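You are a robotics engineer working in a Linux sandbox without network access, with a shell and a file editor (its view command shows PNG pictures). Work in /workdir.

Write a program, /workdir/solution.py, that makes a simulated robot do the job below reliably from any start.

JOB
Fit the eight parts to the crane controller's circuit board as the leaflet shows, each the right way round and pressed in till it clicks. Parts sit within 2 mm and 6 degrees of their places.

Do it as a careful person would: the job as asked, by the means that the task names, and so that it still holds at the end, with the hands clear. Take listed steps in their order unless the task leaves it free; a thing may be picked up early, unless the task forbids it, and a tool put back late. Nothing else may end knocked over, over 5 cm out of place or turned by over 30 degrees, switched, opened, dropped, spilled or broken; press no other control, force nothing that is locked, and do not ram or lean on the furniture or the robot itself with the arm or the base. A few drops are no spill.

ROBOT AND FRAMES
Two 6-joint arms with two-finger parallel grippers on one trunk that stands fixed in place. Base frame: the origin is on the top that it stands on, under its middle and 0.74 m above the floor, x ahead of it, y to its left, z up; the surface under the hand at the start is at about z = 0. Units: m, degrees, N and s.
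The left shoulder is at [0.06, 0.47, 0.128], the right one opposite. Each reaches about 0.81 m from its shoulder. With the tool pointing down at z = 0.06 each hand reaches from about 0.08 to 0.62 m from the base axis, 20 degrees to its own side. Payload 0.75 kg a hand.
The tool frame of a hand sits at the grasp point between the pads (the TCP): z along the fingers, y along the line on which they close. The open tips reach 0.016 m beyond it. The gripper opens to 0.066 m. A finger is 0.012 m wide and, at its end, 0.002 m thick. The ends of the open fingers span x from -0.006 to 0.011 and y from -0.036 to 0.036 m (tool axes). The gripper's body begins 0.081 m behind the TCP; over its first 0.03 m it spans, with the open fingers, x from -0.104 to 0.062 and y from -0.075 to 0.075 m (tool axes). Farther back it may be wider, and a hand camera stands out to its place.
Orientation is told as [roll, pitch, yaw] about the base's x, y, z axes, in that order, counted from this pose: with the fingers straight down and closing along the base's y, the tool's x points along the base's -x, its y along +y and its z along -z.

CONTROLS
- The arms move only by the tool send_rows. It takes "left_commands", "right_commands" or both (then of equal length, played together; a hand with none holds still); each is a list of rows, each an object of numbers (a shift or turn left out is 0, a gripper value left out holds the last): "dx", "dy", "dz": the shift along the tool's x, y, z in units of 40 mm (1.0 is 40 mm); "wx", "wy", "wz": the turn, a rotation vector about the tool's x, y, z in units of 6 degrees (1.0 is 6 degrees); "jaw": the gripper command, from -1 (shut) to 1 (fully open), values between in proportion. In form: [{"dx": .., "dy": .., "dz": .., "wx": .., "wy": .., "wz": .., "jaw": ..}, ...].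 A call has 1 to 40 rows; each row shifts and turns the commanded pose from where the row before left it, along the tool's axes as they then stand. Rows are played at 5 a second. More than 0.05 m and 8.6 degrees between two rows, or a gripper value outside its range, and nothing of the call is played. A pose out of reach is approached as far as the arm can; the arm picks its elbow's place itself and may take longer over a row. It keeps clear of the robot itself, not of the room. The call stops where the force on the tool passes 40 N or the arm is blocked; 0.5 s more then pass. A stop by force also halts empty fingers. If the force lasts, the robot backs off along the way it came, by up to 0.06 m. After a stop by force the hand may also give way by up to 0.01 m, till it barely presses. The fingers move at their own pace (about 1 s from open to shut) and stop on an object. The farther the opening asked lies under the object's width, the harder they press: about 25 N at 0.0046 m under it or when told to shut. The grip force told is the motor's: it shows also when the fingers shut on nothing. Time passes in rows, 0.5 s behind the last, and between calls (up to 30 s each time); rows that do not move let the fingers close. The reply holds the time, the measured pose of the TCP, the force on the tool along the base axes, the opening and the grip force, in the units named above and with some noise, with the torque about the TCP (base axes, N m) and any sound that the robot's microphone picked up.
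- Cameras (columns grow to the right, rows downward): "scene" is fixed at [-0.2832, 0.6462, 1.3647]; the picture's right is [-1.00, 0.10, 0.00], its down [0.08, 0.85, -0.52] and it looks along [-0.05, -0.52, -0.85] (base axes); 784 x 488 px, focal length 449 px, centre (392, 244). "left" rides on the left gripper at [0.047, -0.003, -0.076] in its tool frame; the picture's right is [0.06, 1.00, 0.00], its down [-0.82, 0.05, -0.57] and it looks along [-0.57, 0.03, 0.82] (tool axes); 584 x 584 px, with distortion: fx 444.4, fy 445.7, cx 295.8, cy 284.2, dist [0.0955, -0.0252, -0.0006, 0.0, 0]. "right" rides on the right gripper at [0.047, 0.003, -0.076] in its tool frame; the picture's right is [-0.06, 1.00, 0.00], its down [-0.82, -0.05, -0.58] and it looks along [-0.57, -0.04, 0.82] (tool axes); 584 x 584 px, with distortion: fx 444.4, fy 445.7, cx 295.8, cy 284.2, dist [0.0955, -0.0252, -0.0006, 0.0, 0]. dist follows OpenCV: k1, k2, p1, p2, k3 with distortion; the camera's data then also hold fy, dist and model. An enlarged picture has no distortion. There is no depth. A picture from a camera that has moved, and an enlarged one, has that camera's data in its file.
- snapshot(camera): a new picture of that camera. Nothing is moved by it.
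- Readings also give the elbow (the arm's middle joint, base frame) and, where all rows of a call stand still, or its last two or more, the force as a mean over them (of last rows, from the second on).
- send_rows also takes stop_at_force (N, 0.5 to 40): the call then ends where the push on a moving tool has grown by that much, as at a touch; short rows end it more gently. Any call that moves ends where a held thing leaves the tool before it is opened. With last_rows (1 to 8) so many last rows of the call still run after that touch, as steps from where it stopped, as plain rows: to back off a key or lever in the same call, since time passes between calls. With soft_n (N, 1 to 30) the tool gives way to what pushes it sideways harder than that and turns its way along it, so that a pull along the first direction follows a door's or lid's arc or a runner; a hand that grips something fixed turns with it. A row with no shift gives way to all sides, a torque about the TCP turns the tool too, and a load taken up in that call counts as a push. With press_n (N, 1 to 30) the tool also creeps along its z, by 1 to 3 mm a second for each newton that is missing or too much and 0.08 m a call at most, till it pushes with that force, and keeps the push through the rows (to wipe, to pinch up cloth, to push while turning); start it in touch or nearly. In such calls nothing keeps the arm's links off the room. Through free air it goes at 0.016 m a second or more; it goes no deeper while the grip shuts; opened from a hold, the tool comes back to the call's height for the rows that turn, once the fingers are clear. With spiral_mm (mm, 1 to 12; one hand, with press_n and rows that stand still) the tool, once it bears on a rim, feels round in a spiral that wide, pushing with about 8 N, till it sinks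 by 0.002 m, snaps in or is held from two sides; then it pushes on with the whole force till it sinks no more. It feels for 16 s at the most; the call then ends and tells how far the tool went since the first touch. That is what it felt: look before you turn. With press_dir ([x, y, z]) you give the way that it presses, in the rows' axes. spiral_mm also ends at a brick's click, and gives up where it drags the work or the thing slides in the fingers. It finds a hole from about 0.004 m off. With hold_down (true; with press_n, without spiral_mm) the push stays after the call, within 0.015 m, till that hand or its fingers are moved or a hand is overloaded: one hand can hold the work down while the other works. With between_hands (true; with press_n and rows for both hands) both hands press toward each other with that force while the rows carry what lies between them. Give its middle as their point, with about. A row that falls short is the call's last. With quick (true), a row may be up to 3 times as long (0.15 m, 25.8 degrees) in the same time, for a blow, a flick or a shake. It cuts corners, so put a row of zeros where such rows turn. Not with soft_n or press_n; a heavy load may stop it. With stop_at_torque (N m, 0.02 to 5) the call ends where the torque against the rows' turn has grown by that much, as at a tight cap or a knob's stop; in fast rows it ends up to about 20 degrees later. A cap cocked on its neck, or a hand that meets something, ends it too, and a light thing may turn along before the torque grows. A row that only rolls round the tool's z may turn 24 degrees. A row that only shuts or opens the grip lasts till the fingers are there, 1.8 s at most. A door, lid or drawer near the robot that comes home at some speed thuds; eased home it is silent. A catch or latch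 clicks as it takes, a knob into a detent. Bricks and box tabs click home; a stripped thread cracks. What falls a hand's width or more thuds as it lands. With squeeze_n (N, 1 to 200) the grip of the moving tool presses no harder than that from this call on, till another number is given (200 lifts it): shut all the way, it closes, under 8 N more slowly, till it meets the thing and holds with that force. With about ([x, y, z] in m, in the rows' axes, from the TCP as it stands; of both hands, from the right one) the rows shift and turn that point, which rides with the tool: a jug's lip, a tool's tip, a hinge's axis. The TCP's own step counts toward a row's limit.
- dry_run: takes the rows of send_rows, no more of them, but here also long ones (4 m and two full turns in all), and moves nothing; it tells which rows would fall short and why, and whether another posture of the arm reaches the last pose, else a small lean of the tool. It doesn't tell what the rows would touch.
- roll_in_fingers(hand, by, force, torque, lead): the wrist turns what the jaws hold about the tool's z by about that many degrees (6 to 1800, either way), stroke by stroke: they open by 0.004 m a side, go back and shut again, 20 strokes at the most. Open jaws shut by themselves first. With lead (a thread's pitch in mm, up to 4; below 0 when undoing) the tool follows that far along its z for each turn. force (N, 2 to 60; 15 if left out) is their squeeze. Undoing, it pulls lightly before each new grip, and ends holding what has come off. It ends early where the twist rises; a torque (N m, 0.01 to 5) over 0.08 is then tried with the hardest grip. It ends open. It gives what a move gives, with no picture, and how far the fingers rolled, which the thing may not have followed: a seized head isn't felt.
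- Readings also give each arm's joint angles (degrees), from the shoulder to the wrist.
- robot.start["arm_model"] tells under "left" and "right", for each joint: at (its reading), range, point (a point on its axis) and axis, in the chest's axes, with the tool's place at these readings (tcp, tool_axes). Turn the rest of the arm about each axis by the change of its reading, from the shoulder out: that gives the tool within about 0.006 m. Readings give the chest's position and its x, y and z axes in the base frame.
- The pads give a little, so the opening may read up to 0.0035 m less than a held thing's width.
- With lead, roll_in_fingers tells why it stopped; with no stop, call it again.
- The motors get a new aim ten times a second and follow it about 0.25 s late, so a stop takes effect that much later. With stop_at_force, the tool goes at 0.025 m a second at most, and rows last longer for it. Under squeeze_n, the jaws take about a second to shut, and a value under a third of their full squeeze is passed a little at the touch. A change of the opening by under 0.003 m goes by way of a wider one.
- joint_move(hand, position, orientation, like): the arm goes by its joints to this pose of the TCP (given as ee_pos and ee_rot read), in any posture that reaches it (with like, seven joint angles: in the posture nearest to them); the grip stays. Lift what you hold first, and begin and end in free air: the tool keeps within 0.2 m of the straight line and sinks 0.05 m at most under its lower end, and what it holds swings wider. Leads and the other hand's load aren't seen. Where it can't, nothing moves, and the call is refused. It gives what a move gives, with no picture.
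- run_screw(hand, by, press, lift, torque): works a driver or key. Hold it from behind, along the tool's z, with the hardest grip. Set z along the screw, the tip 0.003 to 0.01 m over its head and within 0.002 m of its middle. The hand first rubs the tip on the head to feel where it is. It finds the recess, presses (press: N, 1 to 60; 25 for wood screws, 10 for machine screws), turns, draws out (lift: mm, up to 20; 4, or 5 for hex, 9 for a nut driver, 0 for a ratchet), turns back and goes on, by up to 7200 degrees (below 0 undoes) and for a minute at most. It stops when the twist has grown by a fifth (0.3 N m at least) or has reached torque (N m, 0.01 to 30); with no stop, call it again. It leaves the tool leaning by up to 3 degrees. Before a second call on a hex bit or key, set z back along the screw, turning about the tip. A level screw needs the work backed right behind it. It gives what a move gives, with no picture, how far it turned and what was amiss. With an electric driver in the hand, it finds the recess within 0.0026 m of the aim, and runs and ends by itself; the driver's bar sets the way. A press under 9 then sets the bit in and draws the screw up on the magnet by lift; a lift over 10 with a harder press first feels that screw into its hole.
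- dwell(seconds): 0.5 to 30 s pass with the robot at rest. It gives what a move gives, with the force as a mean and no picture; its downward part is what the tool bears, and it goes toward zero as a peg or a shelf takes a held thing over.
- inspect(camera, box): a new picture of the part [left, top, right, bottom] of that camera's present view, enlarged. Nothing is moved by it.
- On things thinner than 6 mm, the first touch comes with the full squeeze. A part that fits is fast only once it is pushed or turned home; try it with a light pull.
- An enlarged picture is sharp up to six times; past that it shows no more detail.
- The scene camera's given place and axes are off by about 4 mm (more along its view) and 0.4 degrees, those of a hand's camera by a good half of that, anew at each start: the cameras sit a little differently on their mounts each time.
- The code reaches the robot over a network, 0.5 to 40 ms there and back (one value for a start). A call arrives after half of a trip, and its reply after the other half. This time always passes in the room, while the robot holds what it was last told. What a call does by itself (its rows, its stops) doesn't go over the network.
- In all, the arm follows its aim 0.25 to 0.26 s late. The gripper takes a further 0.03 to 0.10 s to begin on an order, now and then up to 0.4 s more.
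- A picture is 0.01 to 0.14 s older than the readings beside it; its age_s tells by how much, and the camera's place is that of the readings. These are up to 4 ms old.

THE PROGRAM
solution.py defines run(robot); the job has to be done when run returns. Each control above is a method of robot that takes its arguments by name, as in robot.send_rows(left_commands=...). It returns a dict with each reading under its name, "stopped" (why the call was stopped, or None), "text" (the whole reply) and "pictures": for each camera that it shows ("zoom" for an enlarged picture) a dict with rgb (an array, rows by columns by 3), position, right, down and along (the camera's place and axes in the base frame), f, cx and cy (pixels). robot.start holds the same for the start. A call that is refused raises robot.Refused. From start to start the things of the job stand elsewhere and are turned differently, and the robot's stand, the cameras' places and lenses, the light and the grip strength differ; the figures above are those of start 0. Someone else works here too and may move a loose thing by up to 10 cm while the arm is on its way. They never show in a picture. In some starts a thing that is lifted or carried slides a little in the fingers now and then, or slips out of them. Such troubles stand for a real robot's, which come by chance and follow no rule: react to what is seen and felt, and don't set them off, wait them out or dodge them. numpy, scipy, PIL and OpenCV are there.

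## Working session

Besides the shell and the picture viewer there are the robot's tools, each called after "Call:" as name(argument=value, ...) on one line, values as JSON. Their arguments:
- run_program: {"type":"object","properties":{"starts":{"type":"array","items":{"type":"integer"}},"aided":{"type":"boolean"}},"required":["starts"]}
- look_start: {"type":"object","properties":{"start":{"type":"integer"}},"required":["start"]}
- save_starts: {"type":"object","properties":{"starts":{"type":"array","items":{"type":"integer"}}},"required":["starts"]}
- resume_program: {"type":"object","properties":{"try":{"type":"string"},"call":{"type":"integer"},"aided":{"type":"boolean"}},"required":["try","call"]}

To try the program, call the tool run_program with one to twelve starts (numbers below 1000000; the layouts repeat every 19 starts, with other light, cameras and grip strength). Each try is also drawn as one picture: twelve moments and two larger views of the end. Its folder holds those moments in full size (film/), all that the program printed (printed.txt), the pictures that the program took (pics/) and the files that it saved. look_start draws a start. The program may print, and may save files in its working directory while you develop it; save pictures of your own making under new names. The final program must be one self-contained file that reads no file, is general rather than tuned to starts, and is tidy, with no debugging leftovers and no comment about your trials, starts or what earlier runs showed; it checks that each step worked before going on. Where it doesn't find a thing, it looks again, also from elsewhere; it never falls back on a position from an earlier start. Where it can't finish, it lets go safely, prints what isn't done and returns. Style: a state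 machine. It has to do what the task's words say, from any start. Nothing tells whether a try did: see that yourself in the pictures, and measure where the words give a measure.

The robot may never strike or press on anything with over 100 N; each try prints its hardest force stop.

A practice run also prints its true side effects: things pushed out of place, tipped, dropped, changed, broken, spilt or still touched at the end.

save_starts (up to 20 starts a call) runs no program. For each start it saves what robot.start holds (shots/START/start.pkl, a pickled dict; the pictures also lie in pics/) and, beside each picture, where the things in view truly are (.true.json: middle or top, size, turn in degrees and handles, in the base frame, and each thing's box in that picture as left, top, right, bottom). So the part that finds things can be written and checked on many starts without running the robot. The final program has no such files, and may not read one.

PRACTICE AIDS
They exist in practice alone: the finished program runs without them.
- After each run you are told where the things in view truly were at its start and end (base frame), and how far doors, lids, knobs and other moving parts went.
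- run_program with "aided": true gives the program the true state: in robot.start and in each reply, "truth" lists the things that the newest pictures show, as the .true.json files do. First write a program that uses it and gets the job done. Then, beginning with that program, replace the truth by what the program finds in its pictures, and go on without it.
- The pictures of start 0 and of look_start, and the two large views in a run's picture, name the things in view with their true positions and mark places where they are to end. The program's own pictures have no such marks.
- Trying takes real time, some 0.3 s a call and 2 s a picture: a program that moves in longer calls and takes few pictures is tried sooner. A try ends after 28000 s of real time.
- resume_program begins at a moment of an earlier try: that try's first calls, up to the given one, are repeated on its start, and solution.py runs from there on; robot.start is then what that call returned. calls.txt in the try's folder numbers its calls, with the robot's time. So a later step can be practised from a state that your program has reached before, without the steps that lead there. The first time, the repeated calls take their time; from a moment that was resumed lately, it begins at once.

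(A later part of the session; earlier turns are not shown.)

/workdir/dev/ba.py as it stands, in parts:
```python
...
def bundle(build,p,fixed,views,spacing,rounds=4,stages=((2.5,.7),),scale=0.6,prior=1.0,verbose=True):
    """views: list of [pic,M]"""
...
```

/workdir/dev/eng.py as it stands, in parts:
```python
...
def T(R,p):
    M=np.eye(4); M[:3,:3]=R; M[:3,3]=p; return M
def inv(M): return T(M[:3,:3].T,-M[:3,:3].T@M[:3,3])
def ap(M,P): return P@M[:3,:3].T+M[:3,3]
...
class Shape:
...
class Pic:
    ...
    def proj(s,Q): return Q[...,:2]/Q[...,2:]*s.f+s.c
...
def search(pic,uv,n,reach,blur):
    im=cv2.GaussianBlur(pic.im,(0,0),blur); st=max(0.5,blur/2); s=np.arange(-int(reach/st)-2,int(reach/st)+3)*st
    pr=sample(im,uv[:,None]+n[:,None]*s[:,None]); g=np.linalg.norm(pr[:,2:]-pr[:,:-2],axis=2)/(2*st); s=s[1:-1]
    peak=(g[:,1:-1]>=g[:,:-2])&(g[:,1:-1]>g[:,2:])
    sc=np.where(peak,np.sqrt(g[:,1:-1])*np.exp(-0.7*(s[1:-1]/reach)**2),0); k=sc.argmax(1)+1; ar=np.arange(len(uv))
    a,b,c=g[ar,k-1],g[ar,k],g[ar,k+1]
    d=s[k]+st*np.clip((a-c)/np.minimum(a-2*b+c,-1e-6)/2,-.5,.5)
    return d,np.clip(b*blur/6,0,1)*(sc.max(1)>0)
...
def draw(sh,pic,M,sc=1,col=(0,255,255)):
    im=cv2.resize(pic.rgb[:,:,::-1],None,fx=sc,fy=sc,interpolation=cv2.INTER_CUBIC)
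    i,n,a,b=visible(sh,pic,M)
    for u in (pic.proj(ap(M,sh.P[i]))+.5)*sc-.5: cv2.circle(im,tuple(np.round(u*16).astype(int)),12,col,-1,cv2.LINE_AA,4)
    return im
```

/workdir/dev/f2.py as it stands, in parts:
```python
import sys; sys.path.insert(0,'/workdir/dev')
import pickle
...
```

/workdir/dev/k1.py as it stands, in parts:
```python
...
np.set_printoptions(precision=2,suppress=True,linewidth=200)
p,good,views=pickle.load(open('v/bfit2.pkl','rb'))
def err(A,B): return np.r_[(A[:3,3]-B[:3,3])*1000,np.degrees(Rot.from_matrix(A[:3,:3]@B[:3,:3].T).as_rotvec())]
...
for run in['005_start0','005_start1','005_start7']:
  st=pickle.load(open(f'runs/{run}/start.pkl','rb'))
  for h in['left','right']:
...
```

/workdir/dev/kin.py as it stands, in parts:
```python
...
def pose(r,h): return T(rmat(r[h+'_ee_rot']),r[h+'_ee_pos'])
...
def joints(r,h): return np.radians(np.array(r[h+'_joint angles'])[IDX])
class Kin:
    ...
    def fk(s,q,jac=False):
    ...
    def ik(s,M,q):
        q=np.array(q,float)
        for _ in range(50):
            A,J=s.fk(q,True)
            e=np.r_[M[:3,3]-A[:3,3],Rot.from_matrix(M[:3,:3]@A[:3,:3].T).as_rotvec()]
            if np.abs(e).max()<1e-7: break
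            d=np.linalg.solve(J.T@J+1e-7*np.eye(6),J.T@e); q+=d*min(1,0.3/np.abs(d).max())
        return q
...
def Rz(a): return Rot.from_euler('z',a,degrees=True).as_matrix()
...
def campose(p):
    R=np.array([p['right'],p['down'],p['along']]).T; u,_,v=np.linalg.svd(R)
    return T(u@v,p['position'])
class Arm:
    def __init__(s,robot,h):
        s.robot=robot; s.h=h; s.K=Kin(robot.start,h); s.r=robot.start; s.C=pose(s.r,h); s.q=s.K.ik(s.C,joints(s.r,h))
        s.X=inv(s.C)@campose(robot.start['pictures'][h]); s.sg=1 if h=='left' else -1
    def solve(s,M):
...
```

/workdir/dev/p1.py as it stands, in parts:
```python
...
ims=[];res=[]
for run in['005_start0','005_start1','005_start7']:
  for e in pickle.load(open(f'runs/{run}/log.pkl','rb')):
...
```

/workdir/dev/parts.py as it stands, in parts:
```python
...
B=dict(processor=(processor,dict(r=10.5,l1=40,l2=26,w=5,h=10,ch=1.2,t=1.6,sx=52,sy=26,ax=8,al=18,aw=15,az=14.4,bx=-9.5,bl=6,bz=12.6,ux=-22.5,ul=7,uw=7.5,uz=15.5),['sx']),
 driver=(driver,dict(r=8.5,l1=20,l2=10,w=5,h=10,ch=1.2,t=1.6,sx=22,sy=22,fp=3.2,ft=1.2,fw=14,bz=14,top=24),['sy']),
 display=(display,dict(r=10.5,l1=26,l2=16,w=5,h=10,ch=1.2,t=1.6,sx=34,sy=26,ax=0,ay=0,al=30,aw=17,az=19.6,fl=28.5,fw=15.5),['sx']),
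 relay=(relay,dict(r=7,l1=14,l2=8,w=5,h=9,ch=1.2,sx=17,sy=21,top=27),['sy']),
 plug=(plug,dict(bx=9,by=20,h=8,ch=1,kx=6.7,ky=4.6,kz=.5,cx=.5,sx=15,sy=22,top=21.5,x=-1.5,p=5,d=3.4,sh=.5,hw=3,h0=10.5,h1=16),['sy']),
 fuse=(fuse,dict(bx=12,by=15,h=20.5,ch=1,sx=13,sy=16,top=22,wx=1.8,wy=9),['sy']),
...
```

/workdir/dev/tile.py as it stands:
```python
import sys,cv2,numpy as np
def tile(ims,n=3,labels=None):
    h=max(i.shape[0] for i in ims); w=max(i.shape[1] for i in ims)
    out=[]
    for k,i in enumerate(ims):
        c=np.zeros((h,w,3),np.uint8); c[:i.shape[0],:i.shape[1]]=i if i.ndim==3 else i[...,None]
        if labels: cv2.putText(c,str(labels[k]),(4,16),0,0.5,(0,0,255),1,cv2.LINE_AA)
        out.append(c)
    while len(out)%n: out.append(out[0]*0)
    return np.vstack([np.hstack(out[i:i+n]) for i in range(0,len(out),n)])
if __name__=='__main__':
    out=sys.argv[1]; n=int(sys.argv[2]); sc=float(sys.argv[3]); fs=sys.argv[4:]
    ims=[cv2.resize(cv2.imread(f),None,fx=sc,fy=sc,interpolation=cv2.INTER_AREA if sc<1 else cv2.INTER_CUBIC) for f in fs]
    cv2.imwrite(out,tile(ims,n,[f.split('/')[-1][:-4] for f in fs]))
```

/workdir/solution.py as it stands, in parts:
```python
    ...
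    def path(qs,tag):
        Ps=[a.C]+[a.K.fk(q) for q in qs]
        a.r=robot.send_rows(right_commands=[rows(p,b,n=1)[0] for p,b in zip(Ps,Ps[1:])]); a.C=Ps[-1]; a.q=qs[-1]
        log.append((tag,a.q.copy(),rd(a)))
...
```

View /workdir/v/a.png

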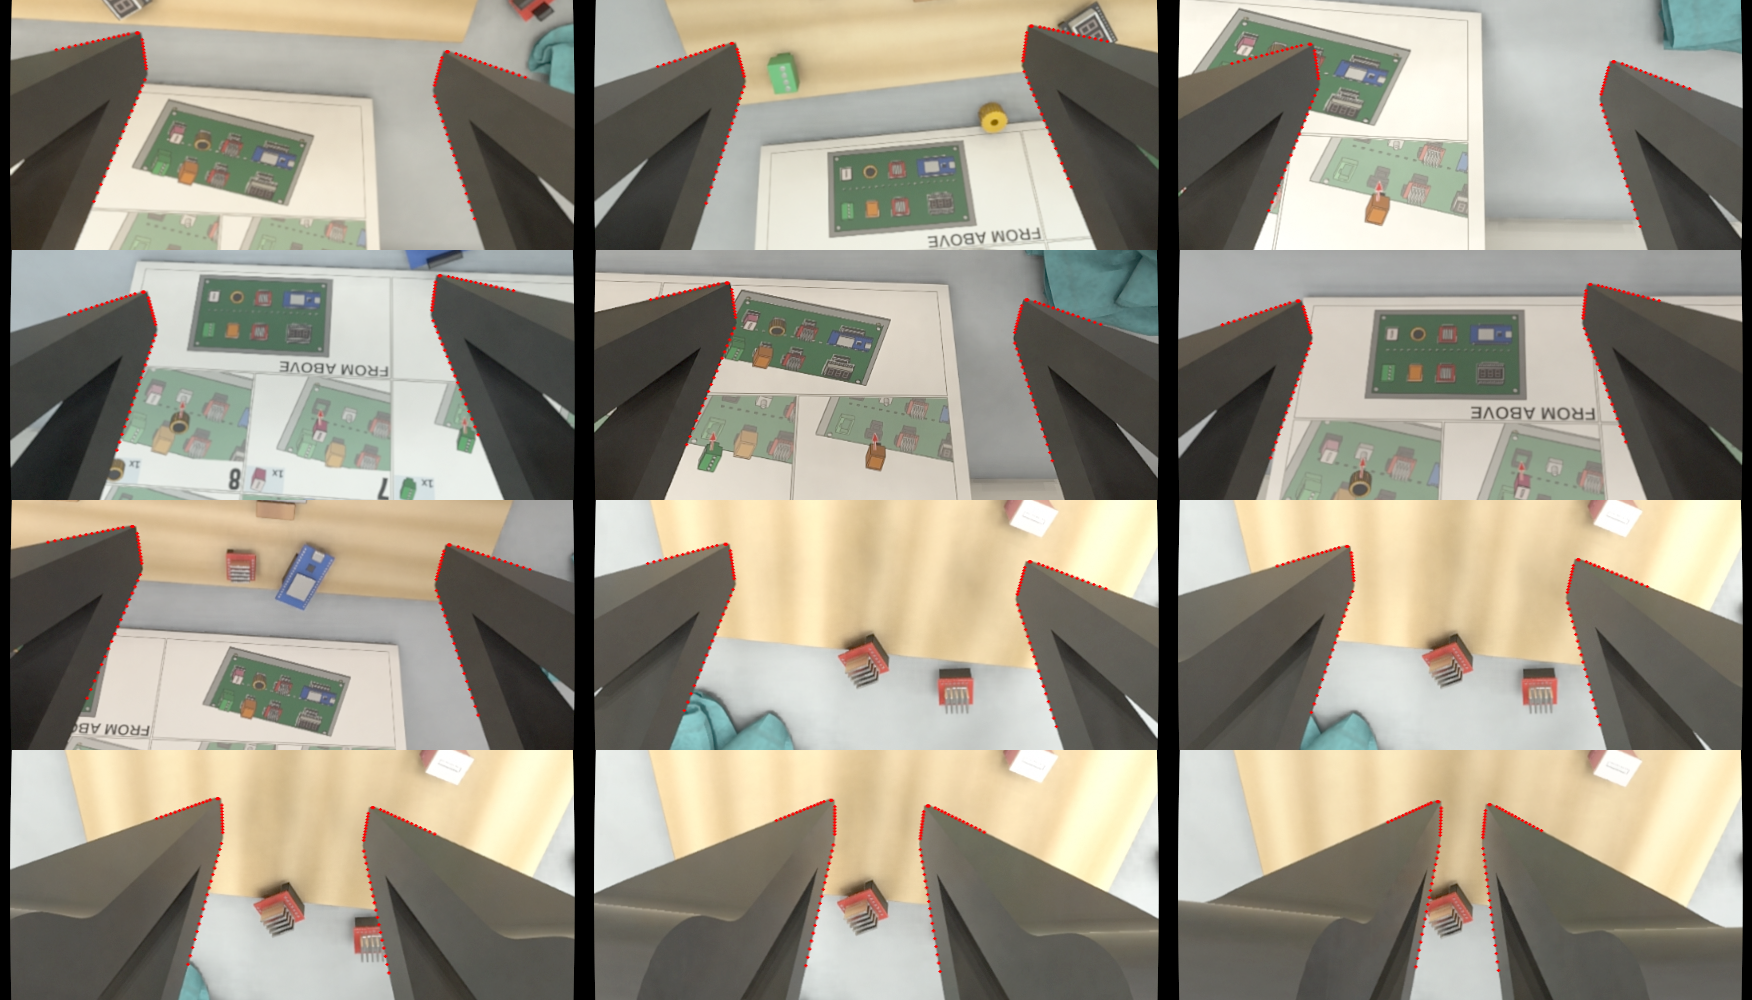

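```bash
cd /workdir && cat > dev/k2.py <<'E'
import sys; sys.path.insert(0,'/workdir/dev')
import pickle
from kin import *
import eng
from scipy.optimize import least_squares
np.set_printoptions(precision=2,suppress=True,linewidth=200)
p,good,views=pickle.load(open('v/bfit2.pkl','rb'))
def err(A,B): return np.r_[(A[:3,3]-B[:3,3])*1000,np.degrees(Rot.from_matrix(A[:3,:3]@B[:3,:3].T).as_rotvec())]
def tw(x): return T(Rot.from_rotvec(np.radians(x[3:])).as_matrix(),np.array(x[:3])/1000)
def edges(w):
    x0,x1,y0,t,a0,a1,toe,t2=-1.62,8.27,-0.09,1.59,-12.58,14.41,2.95,14.13; P=[];D=[]
    for s in(-1,1):
        f=lambda x,y,z:np.array([x,s*(w/2+y),z])
        for a,b,ks in[(f(x1,y0+t,16),f(a1,t2,-14),np.linspace(.05,.6,14)),(f(x0,y0,16),f(x1,y0,16),np.linspace(.15,.85,10)),(f(x0,y0,16),f(a0,toe,-14),np.linspace(.05,1,18))]:
            for k in ks: P.append(a+(b-a)*k); D.append(b-a)
    return np.array(P),np.array(D)
def fingers(pic,X):
    X=X.copy(); X[:3,3]*=1000; P,D=edges(66); pic.im=np.sqrt(np.minimum(pic.im,130))*16
    for reach,blur in[(25,3),(15,2),(8,1.5),(4,1),(2.5,.8)]:
        f=lambda x,P:pic.proj(eng.ap(inv(T(X[:3,:3],X[:3,3]+x)),P)); uv=f(0,P); t=f(0,P+D*.01)-uv; n=t[:,::-1]*[1,-1]/np.linalg.norm(t,axis=1)[:,None]
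        d,w=eng.search(pic,uv,n,reach,blur); s=least_squares(lambda x:(((f(x,P)-uv)*n).sum(1)-d)*w,np.zeros(3),loss='cauchy',f_scale=reach/4); X[:3,3]+=s.x
    X[:3,3]/=1000; return X
def grav(K,q):
    A,J=K.fk(q,True); w=A[:3,3]-.15*A[:3,2]
    Jw=J[:3]+np.cross(J[3:].T,w-A[:3,3]).T
    return -Jw[2]
for run in['005_start0','005_start1','005_start7']:
  st=pickle.load(open(f'runs/{run}/start.pkl','rb'))
  for h in['left','right']:
    K=Kin(st,h); D=[]; sg=1 if h=='left' else -1
    Xn=T(Rot.from_euler('xyz',[-35.1,0,90-3.43*sg],degrees=True).as_matrix(),np.array([47.07,-2.76*sg,-75.33])/1000)
    Xf=fingers(eng.Pic(st['pictures'][h]),Xn)
    for o,v in zip(good,views):
        if o[0]!=run or o[1]['h']!=h: continue
        e=o[1]; B=T(Rz(-90),np.r_[e['t']['centre'][:2],0.0246]); M=v[1].copy(); M[:3,3]/=1000
        Pr=campose(e['zoom'])@inv(Xn); q=K.ik(Pr,joints(e['r'],h))
        D.append((q,grav(K,q),B@inv(M),err(Pr,pose(e['r'],h))))
    print(run,h,len(D),'finger',(Xf-Xn)[:3,3]*1000,'read noise',np.std([d[3] for d in D],0))
    for name,wx,wf,wb in[('freeX',.05,100,100),('pinX',3,100,100),('pinX+flex',3,.05,100),('pin+flex+base',3,.05,.1),('pin+base',3,100,.1)]:
      def res(x): return np.concatenate([err(tw(x[18:24])@K.fk(q+np.radians(x[:6]+x[12:18]*g))@T(Xf[:3,:3]@tw(x[6:12])[:3,:3],Xf[:3,3]+x[6:9]/1000),C)*[1,1,1,4,4,4] for q,g,C,_ in D]+[x[:6]*0.1,x[6:9]*wx,x[9:12]*2,x[12:18]*wf,x[18:]*wb*[1,1,1,4,4,4]])
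      s=least_squares(res,np.zeros(24)); r=s.fun[:-24].reshape(-1,6)/[1,1,1,4,4,4]; print('  %-14s'%name,s.x.round(1),'rms',np.sqrt((r**2).mean(0)))
E
python dev/k2.py
```

```text
005_start0 left 4 finger [0.17 0.93 0.86] read noise [0.06 0.21 0.09 0.02 0.02 0.06]
  freeX          [ 2.   1.4 -0.3 -4.5 -2.   2.7  0.7 -0.1 -6.2  0.  -0.1 -0.1  0.   0.  -0.  -0.   0.  -0.  -0.  -0.   0.   0.  -0.  -0. ] rms [0.27 0.28 0.16 0.12 0.05 0.1 ]
  pinX           [ 2.1  1.4 -1.4 -4.5 -1.   2.6  0.   0.  -0.1  0.1 -0.1 -0.1 -0.   0.  -0.  -0.  -0.   0.   0.  -0.   0.   0.  -0.  -0. ] rms [0.58 1.08 0.33 0.15 0.05 0.09]
  pinX+flex      [ 2.1 -0.1 -1.6 -4.5 -1.   2.6  0.   0.  -0.1  0.1 -0.1 -0.1  0.   2.6  0.9 -3.6 -1.2  0.   0.  -0.   0.   0.  -0.  -0. ] rms [0.54 1.05 0.45 0.13 0.05 0.09]
  pin+flex+base  [ 1.7  0.5  0.8 -4.2 -1.6  2.   0.   0.   0.   0.  -0.1 -0.1 -0.   0.6 -3.5 -1.2  1.   0.  -1.5 -4.3  0.3  0.1 -0.2  0.4] rms [0.1  0.13 0.18 0.08 0.03 0.08]
  pin+base       [ 1.7  0.9 -0.4 -4.2 -1.6  1.8  0.   0.   0.   0.  -0.  -0.1  0.   0.  -0.  -0.   0.   0.  -1.8 -4.5  0.5  0.1 -0.2  0.5] rms [0.1  0.12 0.2  0.08 0.03 0.09]
005_start0 right 13 finger [ 0.24 -0.34 -3.28] read noise [0.21 0.22 0.18 0.04 0.04 0.05]
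  freeX          [ 0.1 -0.9  0.8  1.6 -1.3  4.   0.3 -0.3  3.6 -0.3  0.1  0.1  0.   0.   0.   0.  -0.  -0.  -0.  -0.  -0.   0.  -0.  -0. ] rms [0.4  0.82 0.71 0.08 0.08 0.06]
  pinX           [ 0.1 -0.7  1.1  1.6 -1.8  3.8  0.4 -0.1  0.4 -0.3 -0.   0.3  0.   0.   0.   0.  -0.  -0.  -0.  -0.  -0.   0.  -0.  -0. ] rms [0.59 1.12 0.64 0.1  0.09 0.09]
  pinX+flex      [  0.1  -1.2   0.1   1.6  -1.8   3.8   0.4  -0.1   0.4  -0.3  -0.    0.3  -0.    0.8   3.7   4.9 -11.3  -0.   -0.   -0.   -0.    0.   -0.   -0. ] rms [0.55 1.07 0.49 0.1  0.08 0.09]
  pin+flex+base  [ 0.2 -0.1 -0.9  1.5 -1.   3.5  0.4 -0.   0.  -0.3  0.   0.1  0.   0.2  1.3  0.1 -0.4 -0.  -1.1 -1.1 -2.3 -0.   0.2 -0.6] rms [0.35 0.33 0.18 0.07 0.07 0.06]
  pin+base       [ 0.2 -0.  -0.5  1.5 -1.   3.5  0.4 -0.   0.  -0.3  0.   0.1 -0.   0.   0.  -0.  -0.  -0.  -1.1 -1.3 -2.2 -0.1  0.1 -0.6] rms [0.35 0.33 0.18 0.08 0.07 0.06]
005_start1 left 12 finger [3.   0.38 0.3 ] read noise [0.21 0.13 0.12 0.04 0.03 0.02]
  freeX          [ 1.   1.4 -0.8 -3.4  0.1  2.8  0.6  0.1 -2.8 -0.1 -0.  -0.  -0.  -0.   0.  -0.   0.  -0.   0.  -0.   0.   0.  -0.  -0. ] rms [0.9  0.54 0.37 0.09 0.14 0.07]
  pinX           [ 1.1  1.4 -1.2 -3.4  0.4  2.8  0.2 -0.  -0.2 -0.1 -0.  -0.   0.  -0.   0.  -0.   0.  -0.   0.  -0.   0.   0.  -0.  -0. ] rms [0.76 0.95 0.42 0.1  0.12 0.09]
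  pinX+flex      [ 1.1  1.5 -1.8 -3.4  0.5  2.8  0.2 -0.  -0.2 -0.1 -0.  -0.   0.  -0.2  1.9  1.2  7.8  0.   0.  -0.   0.   0.  -0.  -0. ] rms [0.77 0.95 0.36 0.1  0.12 0.08]
  pin+flex+base  [ 0.9 -0.4 -0.4 -3.1  0.1  2.4  0.1  0.   0.1 -0.1  0.1 -0.1 -0.   0.2  0.2 -0.8  3.8  0.  -0.5  0.4 -9.3  1.3 -0.   0.2] rms [0.52 0.26 0.26 0.08 0.09 0.05]
  pin+base       [ 0.9 -0.2 -0.4 -3.1  0.   2.4  0.1  0.   0.1 -0.1  0.1 -0.1 -0.   0.   0.  -0.   0.  -0.  -0.5  0.5 -9.   1.3 -0.   0.2] rms [0.52 0.25 0.26 0.09 0.09 0.05]
005_start1 right 10 finger [ 0.34  1.08 -4.25] read noise [0.15 0.15 0.16 0.03 0.03 0.03]
  freeX          [ 1.9  2.  -1.2 -6.4  0.3 -1.5  0.4  0.3 -3.  -0.1 -0.  -0.  -0.   0.  -0.  -0.  -0.  -0.  -0.   0.  -0.  -0.  -0.  -0. ] rms [0.56 0.45 0.75 0.19 0.18 0.11]
  pinX           [ 1.9  1.9 -1.5 -6.4  0.7 -1.4  0.2  0.1 -0.3 -0.1  0.1 -0.1 -0.   0.  -0.  -0.  -0.   0.  -0.   0.   0.  -0.  -0.   0. ] rms [0.6  0.88 0.78 0.2  0.17 0.12]
  pinX+flex      [ 1.9  1.6 -0.6 -6.3  0.7 -1.4  0.2  0.1 -0.3 -0.1  0.1 -0.1  0.   0.7 -3.1 -4.7 -0.5  0.  -0.   0.   0.  -0.  -0.   0. ] rms [0.59 0.87 0.82 0.16 0.17 0.12]
  pin+flex+base  [ 1.5 -0.1  1.2 -6.   0.7 -1.9  0.1 -0.  -0.  -0.  -0.   0.   0.   2.1 -5.8 -3.3 -1.   0.  -0.5  4.9 -3.4 -0.  -0.4  0.2] rms [0.3  0.46 0.61 0.12 0.12 0.13]
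  pin+base       [ 1.6  1.5 -0.7 -6.1  0.3 -1.9  0.2  0.  -0.1 -0.1 -0.  -0.1  0.   0.  -0.  -0.  -0.  -0.  -0.6  2.5  0.2 -0.1 -0.3 -0. ] rms [0.36 0.49 0.81 0.19 0.14 0.11]
005_start7 left 4 finger [ 3.57 -0.74  2.02] read noise [0.16 0.21 0.15 0.   0.03 0.02]
  freeX          [-0.8 -0.6  1.   2.3 -0.6  1.6 -0.6  0.7  1.6  0.3 -0.2 -0.2  0.   0.  -0.   0.   0.  -0.  -0.   0.   0.   0.  -0.   0. ] rms [0.12 0.2  0.35 0.12 0.09 0.19]
  pinX           [-0.8 -0.5  1.1  2.3 -0.7  1.3 -0.2  0.1  0.   0.3 -0.1 -0.4 -0.   0.  -0.   0.  -0.  -0.  -0.   0.  -0.  -0.  -0.   0. ] rms [0.27 0.6  0.37 0.12 0.09 0.2 ]
  pinX+flex      [-0.8 -1.   2.6  2.3 -0.7  1.3 -0.2  0.1  0.   0.4 -0.1 -0.4 -0.   0.9 -4.9  3.  -1.4 -0.  -0.   0.  -0.  -0.   0.   0. ] rms [0.28 0.56 0.14 0.11 0.08 0.2 ]
  pin+flex+base  [-0.7 -0.1  1.   2.2 -0.6  0.8 -0.1  0.2 -0.   0.3 -0.1 -0.4  0.   0.2 -2.   2.9  0.1 -0.  -0.8  0.6  1.4  0.   0.1  0.5] rms [0.34 0.42 0.1  0.1  0.05 0.19]
  pin+base       [-0.7  0.1  0.3  2.2 -0.6  0.8 -0.1  0.2 -0.   0.3 -0.  -0.4 -0.   0.  -0.   0.  -0.  -0.  -0.8  1.1  1.6  0.1  0.1  0.5] rms [0.35 0.41 0.09 0.11 0.05 0.19]
005_start7 right 15 finger [ 1.41 -0.43 -1.43] read noise [0.17 0.19 0.17 0.03 0.02 0.03]
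  freeX          [-0.9 -0.3  0.5  1.4  0.4  2.  -0.1  0.3  1.   0.1 -0.2 -0.1 -0.   0.   0.   0.   0.  -0.   0.  -0.  -0.   0.   0.   0. ] rms [0.61 0.7  0.41 0.1  0.14 0.25]
  pinX           [-0.9 -0.3  0.7  1.4  0.3  2.1 -0.   0.1  0.1  0.1 -0.1 -0.2  0.   0.   0.   0.  -0.  -0.   0.  -0.  -0.   0.   0.   0. ] rms [0.63 0.75 0.38 0.1  0.14 0.25]
  pinX+flex      [-0.9 -0.5 -0.5  1.4  0.3  2.2 -0.   0.1  0.1  0.1 -0.1 -0.2 -0.   0.4  4.1  7.9 -2.1 -0.   0.  -0.  -0.   0.   0.   0. ] rms [0.59 0.66 0.38 0.1  0.14 0.25]
  pin+flex+base  [-0.7 -0.2 -1.1  1.5  0.6  2.5  0.   0.1  0.   0.1 -0.  -0.3 -0.  -0.2  3.7  2.4 -0.5  0.   0.9 -4.5 -4.2 -0.4  0.   0.1] rms [0.36 0.54 0.29 0.09 0.11 0.25]
  pin+base       [-0.7 -0.4 -0.   1.6  0.7  2.5  0.   0.1 -0.   0.1 -0.  -0.2  0.  -0.   0.   0.   0.  -0.   1.  -4.4 -5.2 -0.5  0.   0.2] rms [0.35 0.6  0.29 0.09 0.12 0.25]
```

```bash
cd /workdir && cat > dev/p2.py <<'E'
import sys; sys.path.insert(0,'/workdir/dev')
import pickle,time
from fit import *
from parts import *
from ba import bundle
from tile import tile
R=pickle.load(open('v/pfit.pkl','rb'))
bad={3,14,17,23,29,37,38,39,40,42,45,46,47,48,52,56,1,2,5}
out={};ims=[]
for name,(f,p,fixed) in B.items():
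    views=[[Pic(e['zoom']),M] for k,(n,e,M) in enumerate(R) if n==name and k not in bad]
    print(name,len(views))
    p=bundle(f,p,fixed,views,1.0,rounds=3,stages=((7,1.5),(4,1)),scale=2,verbose=False,prior=30)
    p=bundle(f,p,fixed,views,1.0,rounds=4,stages=((3,.9),),scale=1,verbose=False,prior=30)
    out[name]=p; sh=Shape(f(p),1.0)
    for v in views[:1]+views[-1:]: ims.append(draw(sh,v[0],v[1])[60:540,60:540])
pickle.dump(out,open('v/pdims.pkl','wb')); cv2.imwrite('v/a.png',tile(ims[:12],4))
E
python dev/p2.py
```

```text
processor 5
r=10.51, l1=39.93, l2=25.95, w=4.80, h=10.34, ch=0.60, t=1.76, sy=25.85, ax=8.24, al=17.65, aw=14.66, az=14.53, bx=-9.97, bl=5.78, bz=13.01, ux=-22.35, ul=7.08, uw=7.56, uz=15.54
r=10.50, l1=39.94, l2=25.98, w=4.79, h=10.39, ch=0.65, t=1.80, sy=25.83, ax=8.20, al=17.56, aw=14.71, az=14.69, bx=-10.26, bl=5.66, bz=13.19, ux=-22.34, ul=7.09, uw=7.53, uz=15.61
driver 16
r=8.53, l1=20.08, l2=9.97, w=4.95, h=9.83, ch=0.45, t=1.62, sx=22.02, fp=3.23, ft=1.19, fw=14.07, bz=13.65, top=23.36
r=8.53, l1=20.06, l2=10.01, w=4.91, h=9.66, ch=0.02, t=1.62, sx=21.99, fp=3.23, ft=1.19, fw=14.08, bz=13.41, top=22.90
display 3
r=10.43, l1=25.89, l2=15.73, w=4.94, h=10.12, ch=0.68, t=1.36, sy=25.90, ax=0.31, ay=-0.05, al=29.71, aw=17.19, az=19.67, fl=28.35, fw=14.89
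r=10.29, l1=25.79, l2=15.69, w=4.91, h=10.07, ch=0.45, t=1.28, sy=25.82, ax=0.31, ay=-0.09, al=29.83, aw=17.22, az=19.44, fl=28.44, fw=14.84
relay 4
r=7.06, l1=14.07, l2=7.88, w=4.89, h=8.83, ch=1.27, sx=16.89, top=27.04
r=7.07, l1=13.99, l2=7.83, w=4.86, h=8.75, ch=1.17, sx=16.88, top=27.02
plug 4
bx=8.76, by=20.19, h=7.64, ch=0.73, kx=6.85, ky=4.69, kz=0.61?, cx=0.46, sx=15.40, top=21.47, x=-1.54, p=5.06, d=3.55, sh=0.37, hw=3.11, h0=11.23, h1=15.83
bx=8.65, by=20.26, h=7.67, ch=0.72, kx=6.90, ky=4.67, kz=0.52?, cx=0.46, sx=15.58, top=21.42, x=-1.51, p=5.08, d=3.61, sh=0.33, hw=3.11, h0=11.38, h1=15.79
fuse 3
bx=12.03, by=15.21, h=20.55, ch=0.79, sx=12.92, top=22.15, wx=1.77, wy=9.42
bx=11.98, by=15.22, h=20.48, ch=0.86, sx=12.90, top=22.15, wx=1.78, wy=9.66
knob 4
h=14.60, cd=14.75, top=14.97, hd=6.31
h=14.67, cd=14.67, top=15.04, hd=6.30
```

```bash
cd /workdir && cat > dev/p3.py <<'E'
import sys; sys.path.insert(0,'/workdir/dev')
import pickle
from fit import *
from tile import tile
R=pickle.load(open('v/pfit.pkl','rb'))
ims=[]
for k in(12,13,56,55,35,19,24,45,17):
    im=R[k][1]['zoom']['rgb'][:,:,::-1]; ims.append((255*(im/255.)**.55).astype(np.uint8)[40:560,40:560])
cv2.imwrite('v/a.png',tile(ims,3))
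E
python dev/p3.py
```

```text
(no output)
```

View /workdir/v/a.png

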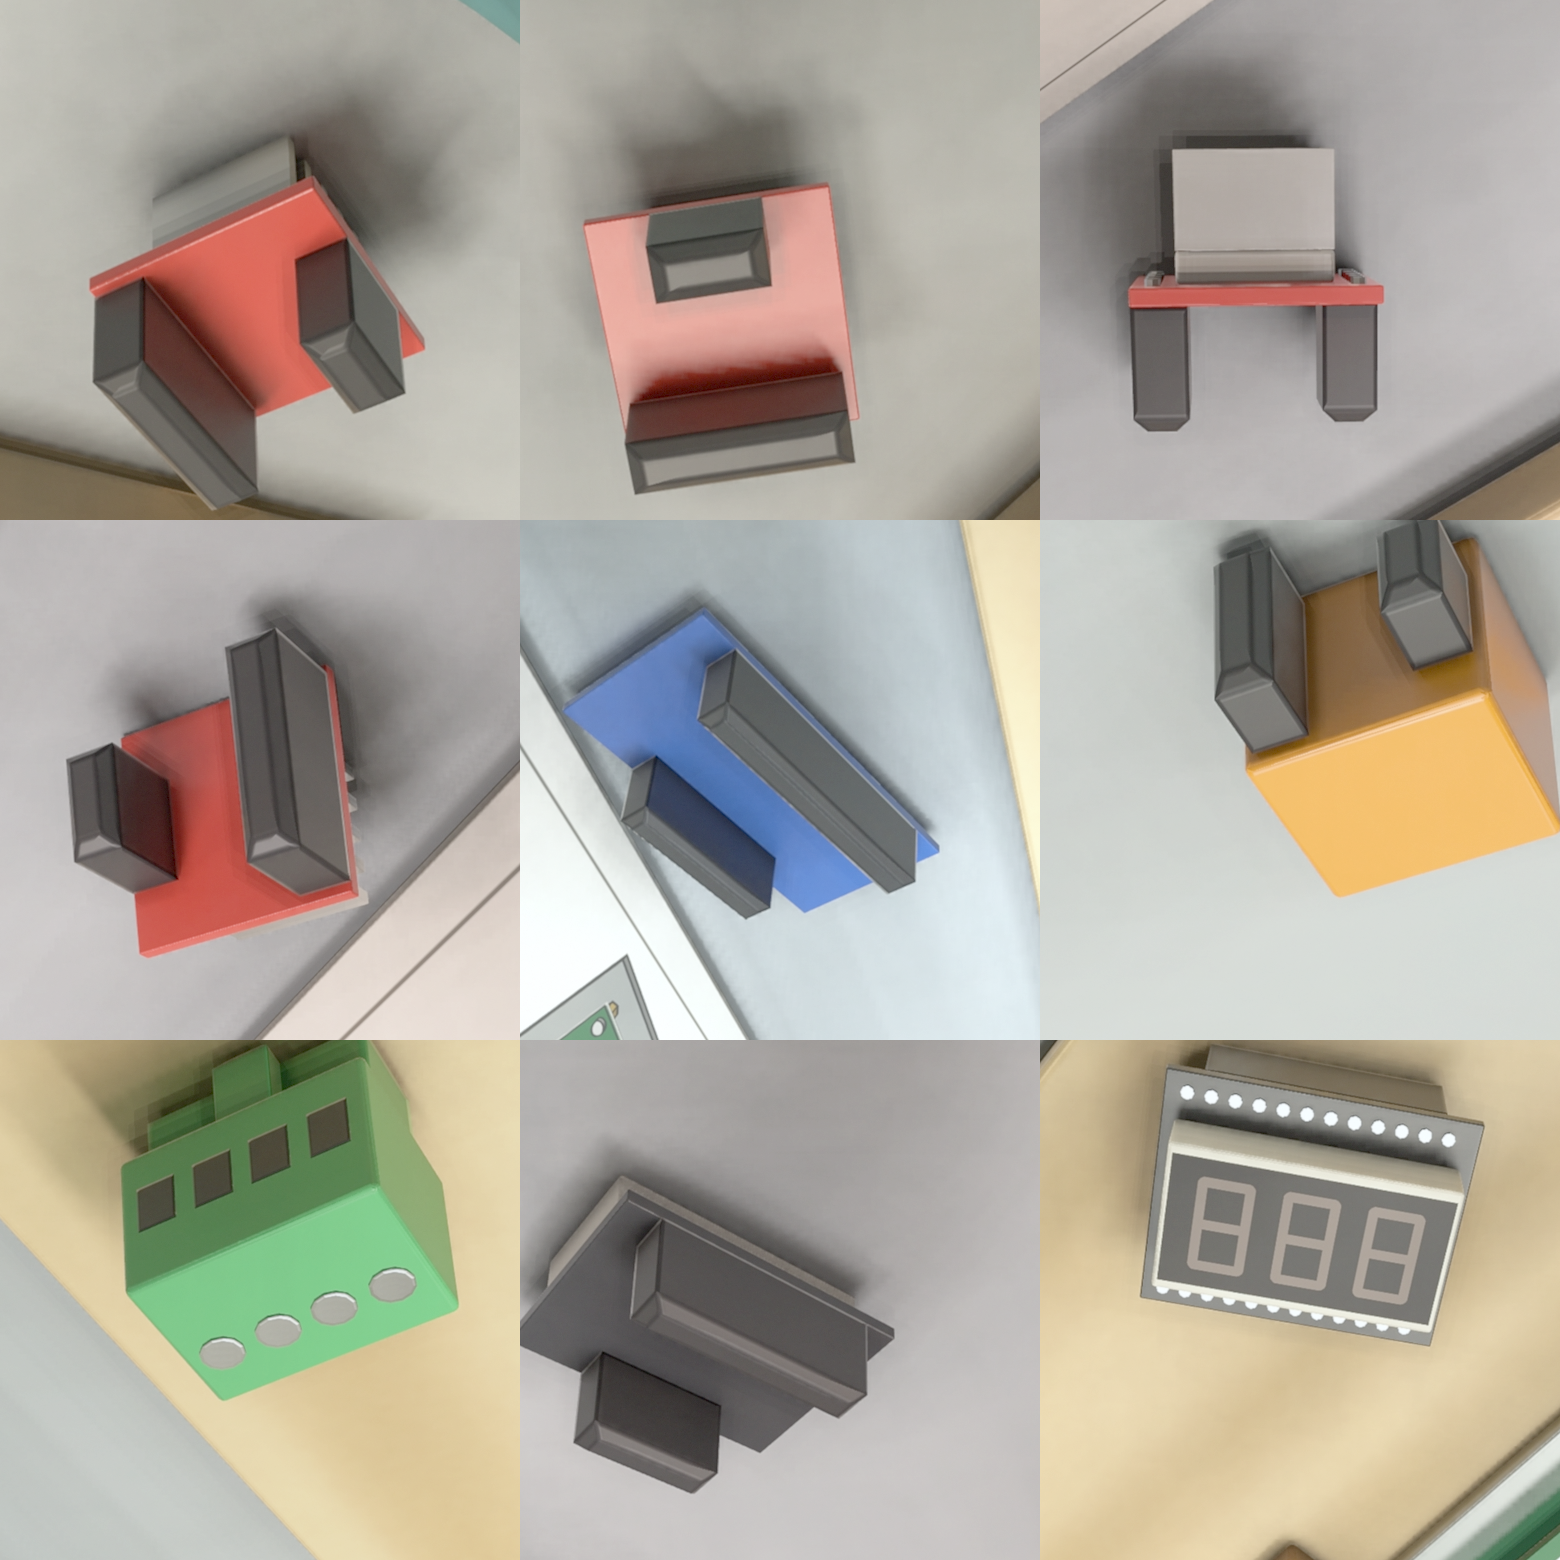

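```bash
cd /workdir && cat > dev/l1.py <<'E'
import json,glob,numpy as np,cv2,pickle,sys
sys.path.insert(0,'dev')
from tile import tile
ims=[]
for s in range(19):
    th={}
    for f in glob.glob(f'shots/{s}/pics/*.true.json'):
        d=json.load(open(f)); L=d if isinstance(d,list) else d.get('things',d)
        for t in L: th[(t['name'],tuple(t['centre']))]=t
    im=np.full((330,440,3),255,np.uint8); P=lambda x,y:(int(220-y*400),int(300-x*400))
    lf=None
    for t in th.values():
        c=t['centre']; sz=t['size']; a=np.radians(t.get('yaw',0)); R=np.array([[np.cos(a),-np.sin(a)],[np.sin(a),np.cos(a)]])
        q=np.array([[1,1],[1,-1],[-1,-1],[-1,1]])*np.array(sz[:2])/2@R.T+c[:2]
        col=(0,0,255) if t.get('tilt',0)>2 else (0,0,0)
        cv2.polylines(im,[np.array([P(*p) for p in q])],True,col)
        if max(sz)<.06: cv2.putText(im,t['name'][:3]+(str(int(t['tilt'])) if t.get('tilt',0)>2 else ''),P(c[0],c[1]-.02),0,.35,col)
        if 'leaflet' in t['name']: lf=t
        if t['name'].startswith('controller'): pc=t
    cv2.circle(im,P(0,0),18,(255,0,0)); [cv2.circle(im,P(.06,y),238,(200,200,0)) for y in(.47,-.47)]
    print(s,pc['centre'],np.round(np.array(lf['centre'])-pc['centre'],3),lf['size'],lf['yaw'],lf.get('tilt'),sorted(set(t['name'] for t in th.values() if max(t['size'])>.06 and not any(k in t['name'] for k in('leaflet','circuit')))))
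    ims.append(im)
cv2.imwrite('v/a.png',tile(ims,4,list(range(19))))
st=pickle.load(open('shots/0/start.pkl','rb')); print(st['arm_model']['right'])
E
python dev/l1.py
```

```text
Traceback (most recent call last):
  File "/workdir/dev/l1.py", line 13, in <module>
    c=t['centre']; sz=t['size']; a=np.radians(t.get('yaw',0)); R=np.array([[np.cos(a),-np.sin(a)],[np.sin(a),np.cos(a)]])
                      ~^^^^^^^^
KeyError: 'size'
```

```bash
cd /workdir && python - <<'E'
import json
d=json.load(open('shots/0/pics/000_scene.true.json')) if __import__('os').path.exists('shots/0/pics/000_scene.true.json') else None
import glob; print(glob.glob('shots/0/pics/*'))
d=json.load(open(sorted(glob.glob('shots/0/pics/*scene*.true.json'))[0]))
for t in (d if isinstance(d,list) else d['things']): print(t)
E
```

```text
['shots/0/pics/000_scene.png', 'shots/0/pics/000_left.json', 'shots/0/pics/000_left.png', 'shots/0/pics/000_scene.json', 'shots/0/pics/000_scene.true.json', 'shots/0/pics/000_right.true.json', 'shots/0/pics/000_right.png', 'shots/0/pics/000_left.true.json', 'shots/0/pics/000_right.json']
{'name': 'processor module', 'centre': [0.288, 0.1, 0.022], 'size': [0.052, 0.026, 0.016], 'yaw': -180.0, 'tilt': 0, 'foot_top_z': [0.014, 0.03], 'box': [184, 331, 202, 341]}
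{'name': 'display module', 'centre': [0.395, -0.012, 0.024], 'size': [0.034, 0.026, 0.02], 'yaw': -148.0, 'tilt': 0, 'foot_top_z': [0.014, 0.034], 'box': [157, 300, 170, 311]}
{'name': 'motor driver', 'centre': [0.201, 0.185, 0.026], 'size': [0.022, 0.022, 0.024], 'yaw': -158.0, 'tilt': 0, 'foot_top_z': [0.014, 0.038], 'box': [214, 355, 223, 365]}
{'name': 'motor driver', 'centre': [0.391, 0.252, 0.012], 'size': [0.022, 0.022, 0.024], 'yaw': -38.0, 'tilt': 180, 'foot_top_z': [0.0, 0.024], 'box': [146, 384, 156, 395]}
{'name': 'relay', 'centre': [0.139, -0.167, 0.009], 'size': [0.017, 0.021, 0.027], 'yaw': 41.0, 'tilt': 90, 'foot_top_z': [0.0, 0.017], 'box': [244, 256, 254, 264]}
{'name': 'terminal plug', 'centre': [0.397, -0.217, 0.025], 'size': [0.016, 0.022, 0.022], 'yaw': -90.0, 'tilt': 0, 'foot_top_z': [0.014, 0.036], 'box': [168, 247, 177, 254]}
{'name': 'cartridge fuse', 'centre': [0.337, -0.178, 0.025], 'size': [0.013, 0.016, 0.022], 'yaw': -172.0, 'tilt': 0, 'foot_top_z': [0.014, 0.036], 'box': [186, 256, 192, 263]}
{'name': 'speed knob', 'centre': [0.464, -0.07, 0.008], 'size': [0.02, 0.02, 0.015], 'yaw': -21.0, 'tilt': 180, 'foot_top_z': [0.0, 0.015]}
{'name': 'controller circuit board', 'centre': [0.288, -0.035, 0.028], 'size': [0.196, 0.124, 0.029], 'yaw': -90.0, 'tilt': 0, 'foot_top_z': [0.014, 0.042], 'box': [176, 270, 222, 327]}
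{'name': 'circuit kit board', 'centre': [0.3, -0.035, 0.009], 'size': [0.5, 0.25, 0.018], 'yaw': -90.0, 'tilt': 0, 'foot_top_z': [0.0, 0.019], 'box': [143, 232, 241, 379]}
{'name': 'circuit leaflet', 'centre': [0.571, -0.05, 0.133], 'size': [0.42, 0.193, 0.265], 'yaw': -91.0, 'tilt': 0, 'foot_top_z': [0.0, 0.265], 'box': [17, 204, 156, 368]}
{'name': 'teal club t-shirt', 'centre': [0.401, 0.381, 0.038], 'corners': [[0.299, 0.452, 0.007], [0.422, 0.271, 0.011], [0.5, 0.31, 0.009], [0.377, 0.478, 0.007]], 'top_z': 0.137, 'own_corners': [[0.319, 0.394, 0.002], [0.411, 0.408, 0.002], [0.42, 0.281, 0.001], [0.345, 0.457, 0.002]], 'lies_open': 0.16, 'neck': [0.491, 0.322, 0.001], 'box': [100, 397, 177, 475]}
{'name': 'teal club t-shirt', 'centre': [0.404, -0.506, 0.035], 'corners': [[0.297, -0.476, 0.002], [0.429, -0.598, 0.045], [0.493, -0.49, 0.011], [0.433, -0.392, 0.011]], 'top_z': 0.091, 'own_corners': [[0.431, -0.55, 0.001], [0.393, -0.51, 0.001], [0.429, -0.396, 0.001], [0.438, -0.477, 0.001]], 'lies_open': 0.16, 'neck': [0.423, -0.483, 0.066], 'box': [159, 163, 213, 213]}
```

```bash
cd /workdir && python - <<'E'
s=open('dev/l1.py').read()
s=s.replace("        c=t['centre']; sz","        if 'corners' in t:\n            cv2.polylines(im,[np.array([P(*p[:2]) for p in t['corners']])],True,(150,150,0)); cv2.putText(im,str(t['top_z']),P(*t['centre'][:2]),0,.35,(150,150,0)); continue\n        c=t['centre']; sz").replace("max(t['size'])>.06","max(t.get('size',[1]))>.06").replace("(330,440,3)","(300,480,3)").replace("220-y*400","220-y*400").replace("300-x*400","280-x*400")
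open('dev/l1.py','w').write(s)
E
python dev/l1.py
```

```text
0 [0.288, -0.035, 0.028] [ 0.283 -0.015  0.105] [0.42, 0.193, 0.265] -91.0 0 ['teal club t-shirt']
1 [0.188, -0.035, 0.028] [ 0.291 -0.001  0.105] [0.42, 0.193, 0.265] -91.0 0 ['teal club t-shirt']
2 [0.238, -0.085, 0.028] [0.286 0.048 0.105] [0.42, 0.193, 0.265] -89.0 0 ['teal club t-shirt']
3 [0.288, -0.035, 0.028] [ 0.288 -0.01   0.105] [0.42, 0.193, 0.265] -90.0 0 ['teal club t-shirt']
4 [0.188, -0.035, 0.028] [0.286 0.    0.105] [0.42, 0.193, 0.265] -90.0 0 ['teal club t-shirt']
5 [0.188, -0.035, 0.028] [ 0.288 -0.038  0.105] [0.42, 0.193, 0.265] -92.0 0 ['teal club t-shirt']
6 [0.288, -0.085, 0.028] [0.264 0.046 0.105] [0.42, 0.193, 0.265] -90.0 0 ['teal club t-shirt']
7 [0.188, -0.085, 0.028] [ 0.29  -0.026  0.105] [0.42, 0.193, 0.265] -90.0 0 ['teal club t-shirt']
8 [0.188, -0.035, 0.028] [ 0.293 -0.021  0.105] [0.42, 0.193, 0.265] -90.0 0 ['teal club t-shirt']
9 [0.288, -0.035, 0.028] [ 0.28  -0.024  0.105] [0.42, 0.193, 0.265] -93.0 0 ['teal club t-shirt']
10 [0.188, -0.035, 0.028] [0.282 0.    0.105] [0.42, 0.193, 0.265] -90.0 0 ['teal club t-shirt']
11 [0.188, -0.035, 0.028] [ 0.283 -0.011  0.105] [0.42, 0.193, 0.265] -91.0 0 ['teal club t-shirt']
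12 [0.188, -0.085, 0.028] [0.275 0.019 0.105] [0.42, 0.193, 0.265] -91.0 0 ['teal club t-shirt']
13 [0.288, -0.035, 0.028] [0.283 0.054 0.105] [0.42, 0.193, 0.265] -90.0 0 ['teal club t-shirt']
14 [0.288, -0.035, 0.028] [0.285 0.008 0.105] [0.42, 0.193, 0.265] -88.0 0 ['teal club t-shirt']
15 [0.188, -0.085, 0.028] [0.272 0.018 0.105] [0.42, 0.193, 0.265] -92.0 0 ['teal club t-shirt']
16 [0.238, -0.035, 0.028] [0.275 0.036 0.105] [0.42, 0.193, 0.265] -90.0 0 ['teal club t-shirt']
17 [0.288, -0.035, 0.028] [0.292 0.043 0.105] [0.42, 0.193, 0.265] -89.0 0 ['teal club t-shirt']
18 [0.288, -0.035, 0.028] [ 0.29  -0.07   0.105] [0.42, 0.193, 0.265] -91.0 0 ['teal club t-shirt']
{'at': [51.09, 11.4, 0.0, 76.39, 0.04, 93.46, 50.68], 'range': [[-175.0, 175.0], [-104.0, 70.0], [0.0, 0.0], [2.0, 178.0], [-175.0, 175.0], [-105.0, 126.0], [-175.0, 175.0]], 'point': [[0.06, -0.47, -0.048], [0.06, -0.47, 0.0], [0.06, -0.47, 0.0], [0.1339, -0.3784, 0.2823], [0.2594, -0.2229, 0.2901], [0.3222, -0.1452, 0.2939], [0.3207, -0.1469, 0.1892]], 'axis': [[0.0, 0.0, 1.0], [-0.7781, 0.6281, 0.0], [0.0, 0.0, 0.0], [-0.7781, 0.6281, 0.0], [0.6276, 0.7776, 0.0385], [-0.7782, 0.6281, 0.0007], [-0.0142, -0.0166, -0.9998]], 'slides': [False, False, False, False, False, False, False], 'tcp': [0.3194, -0.1485, 0.0942], 'tool_axes': [[-0.9999, -0.0064, 0.0135], [-0.0066, 0.9998, -0.0165], [-0.0134, -0.0166, -0.9998]]}
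```

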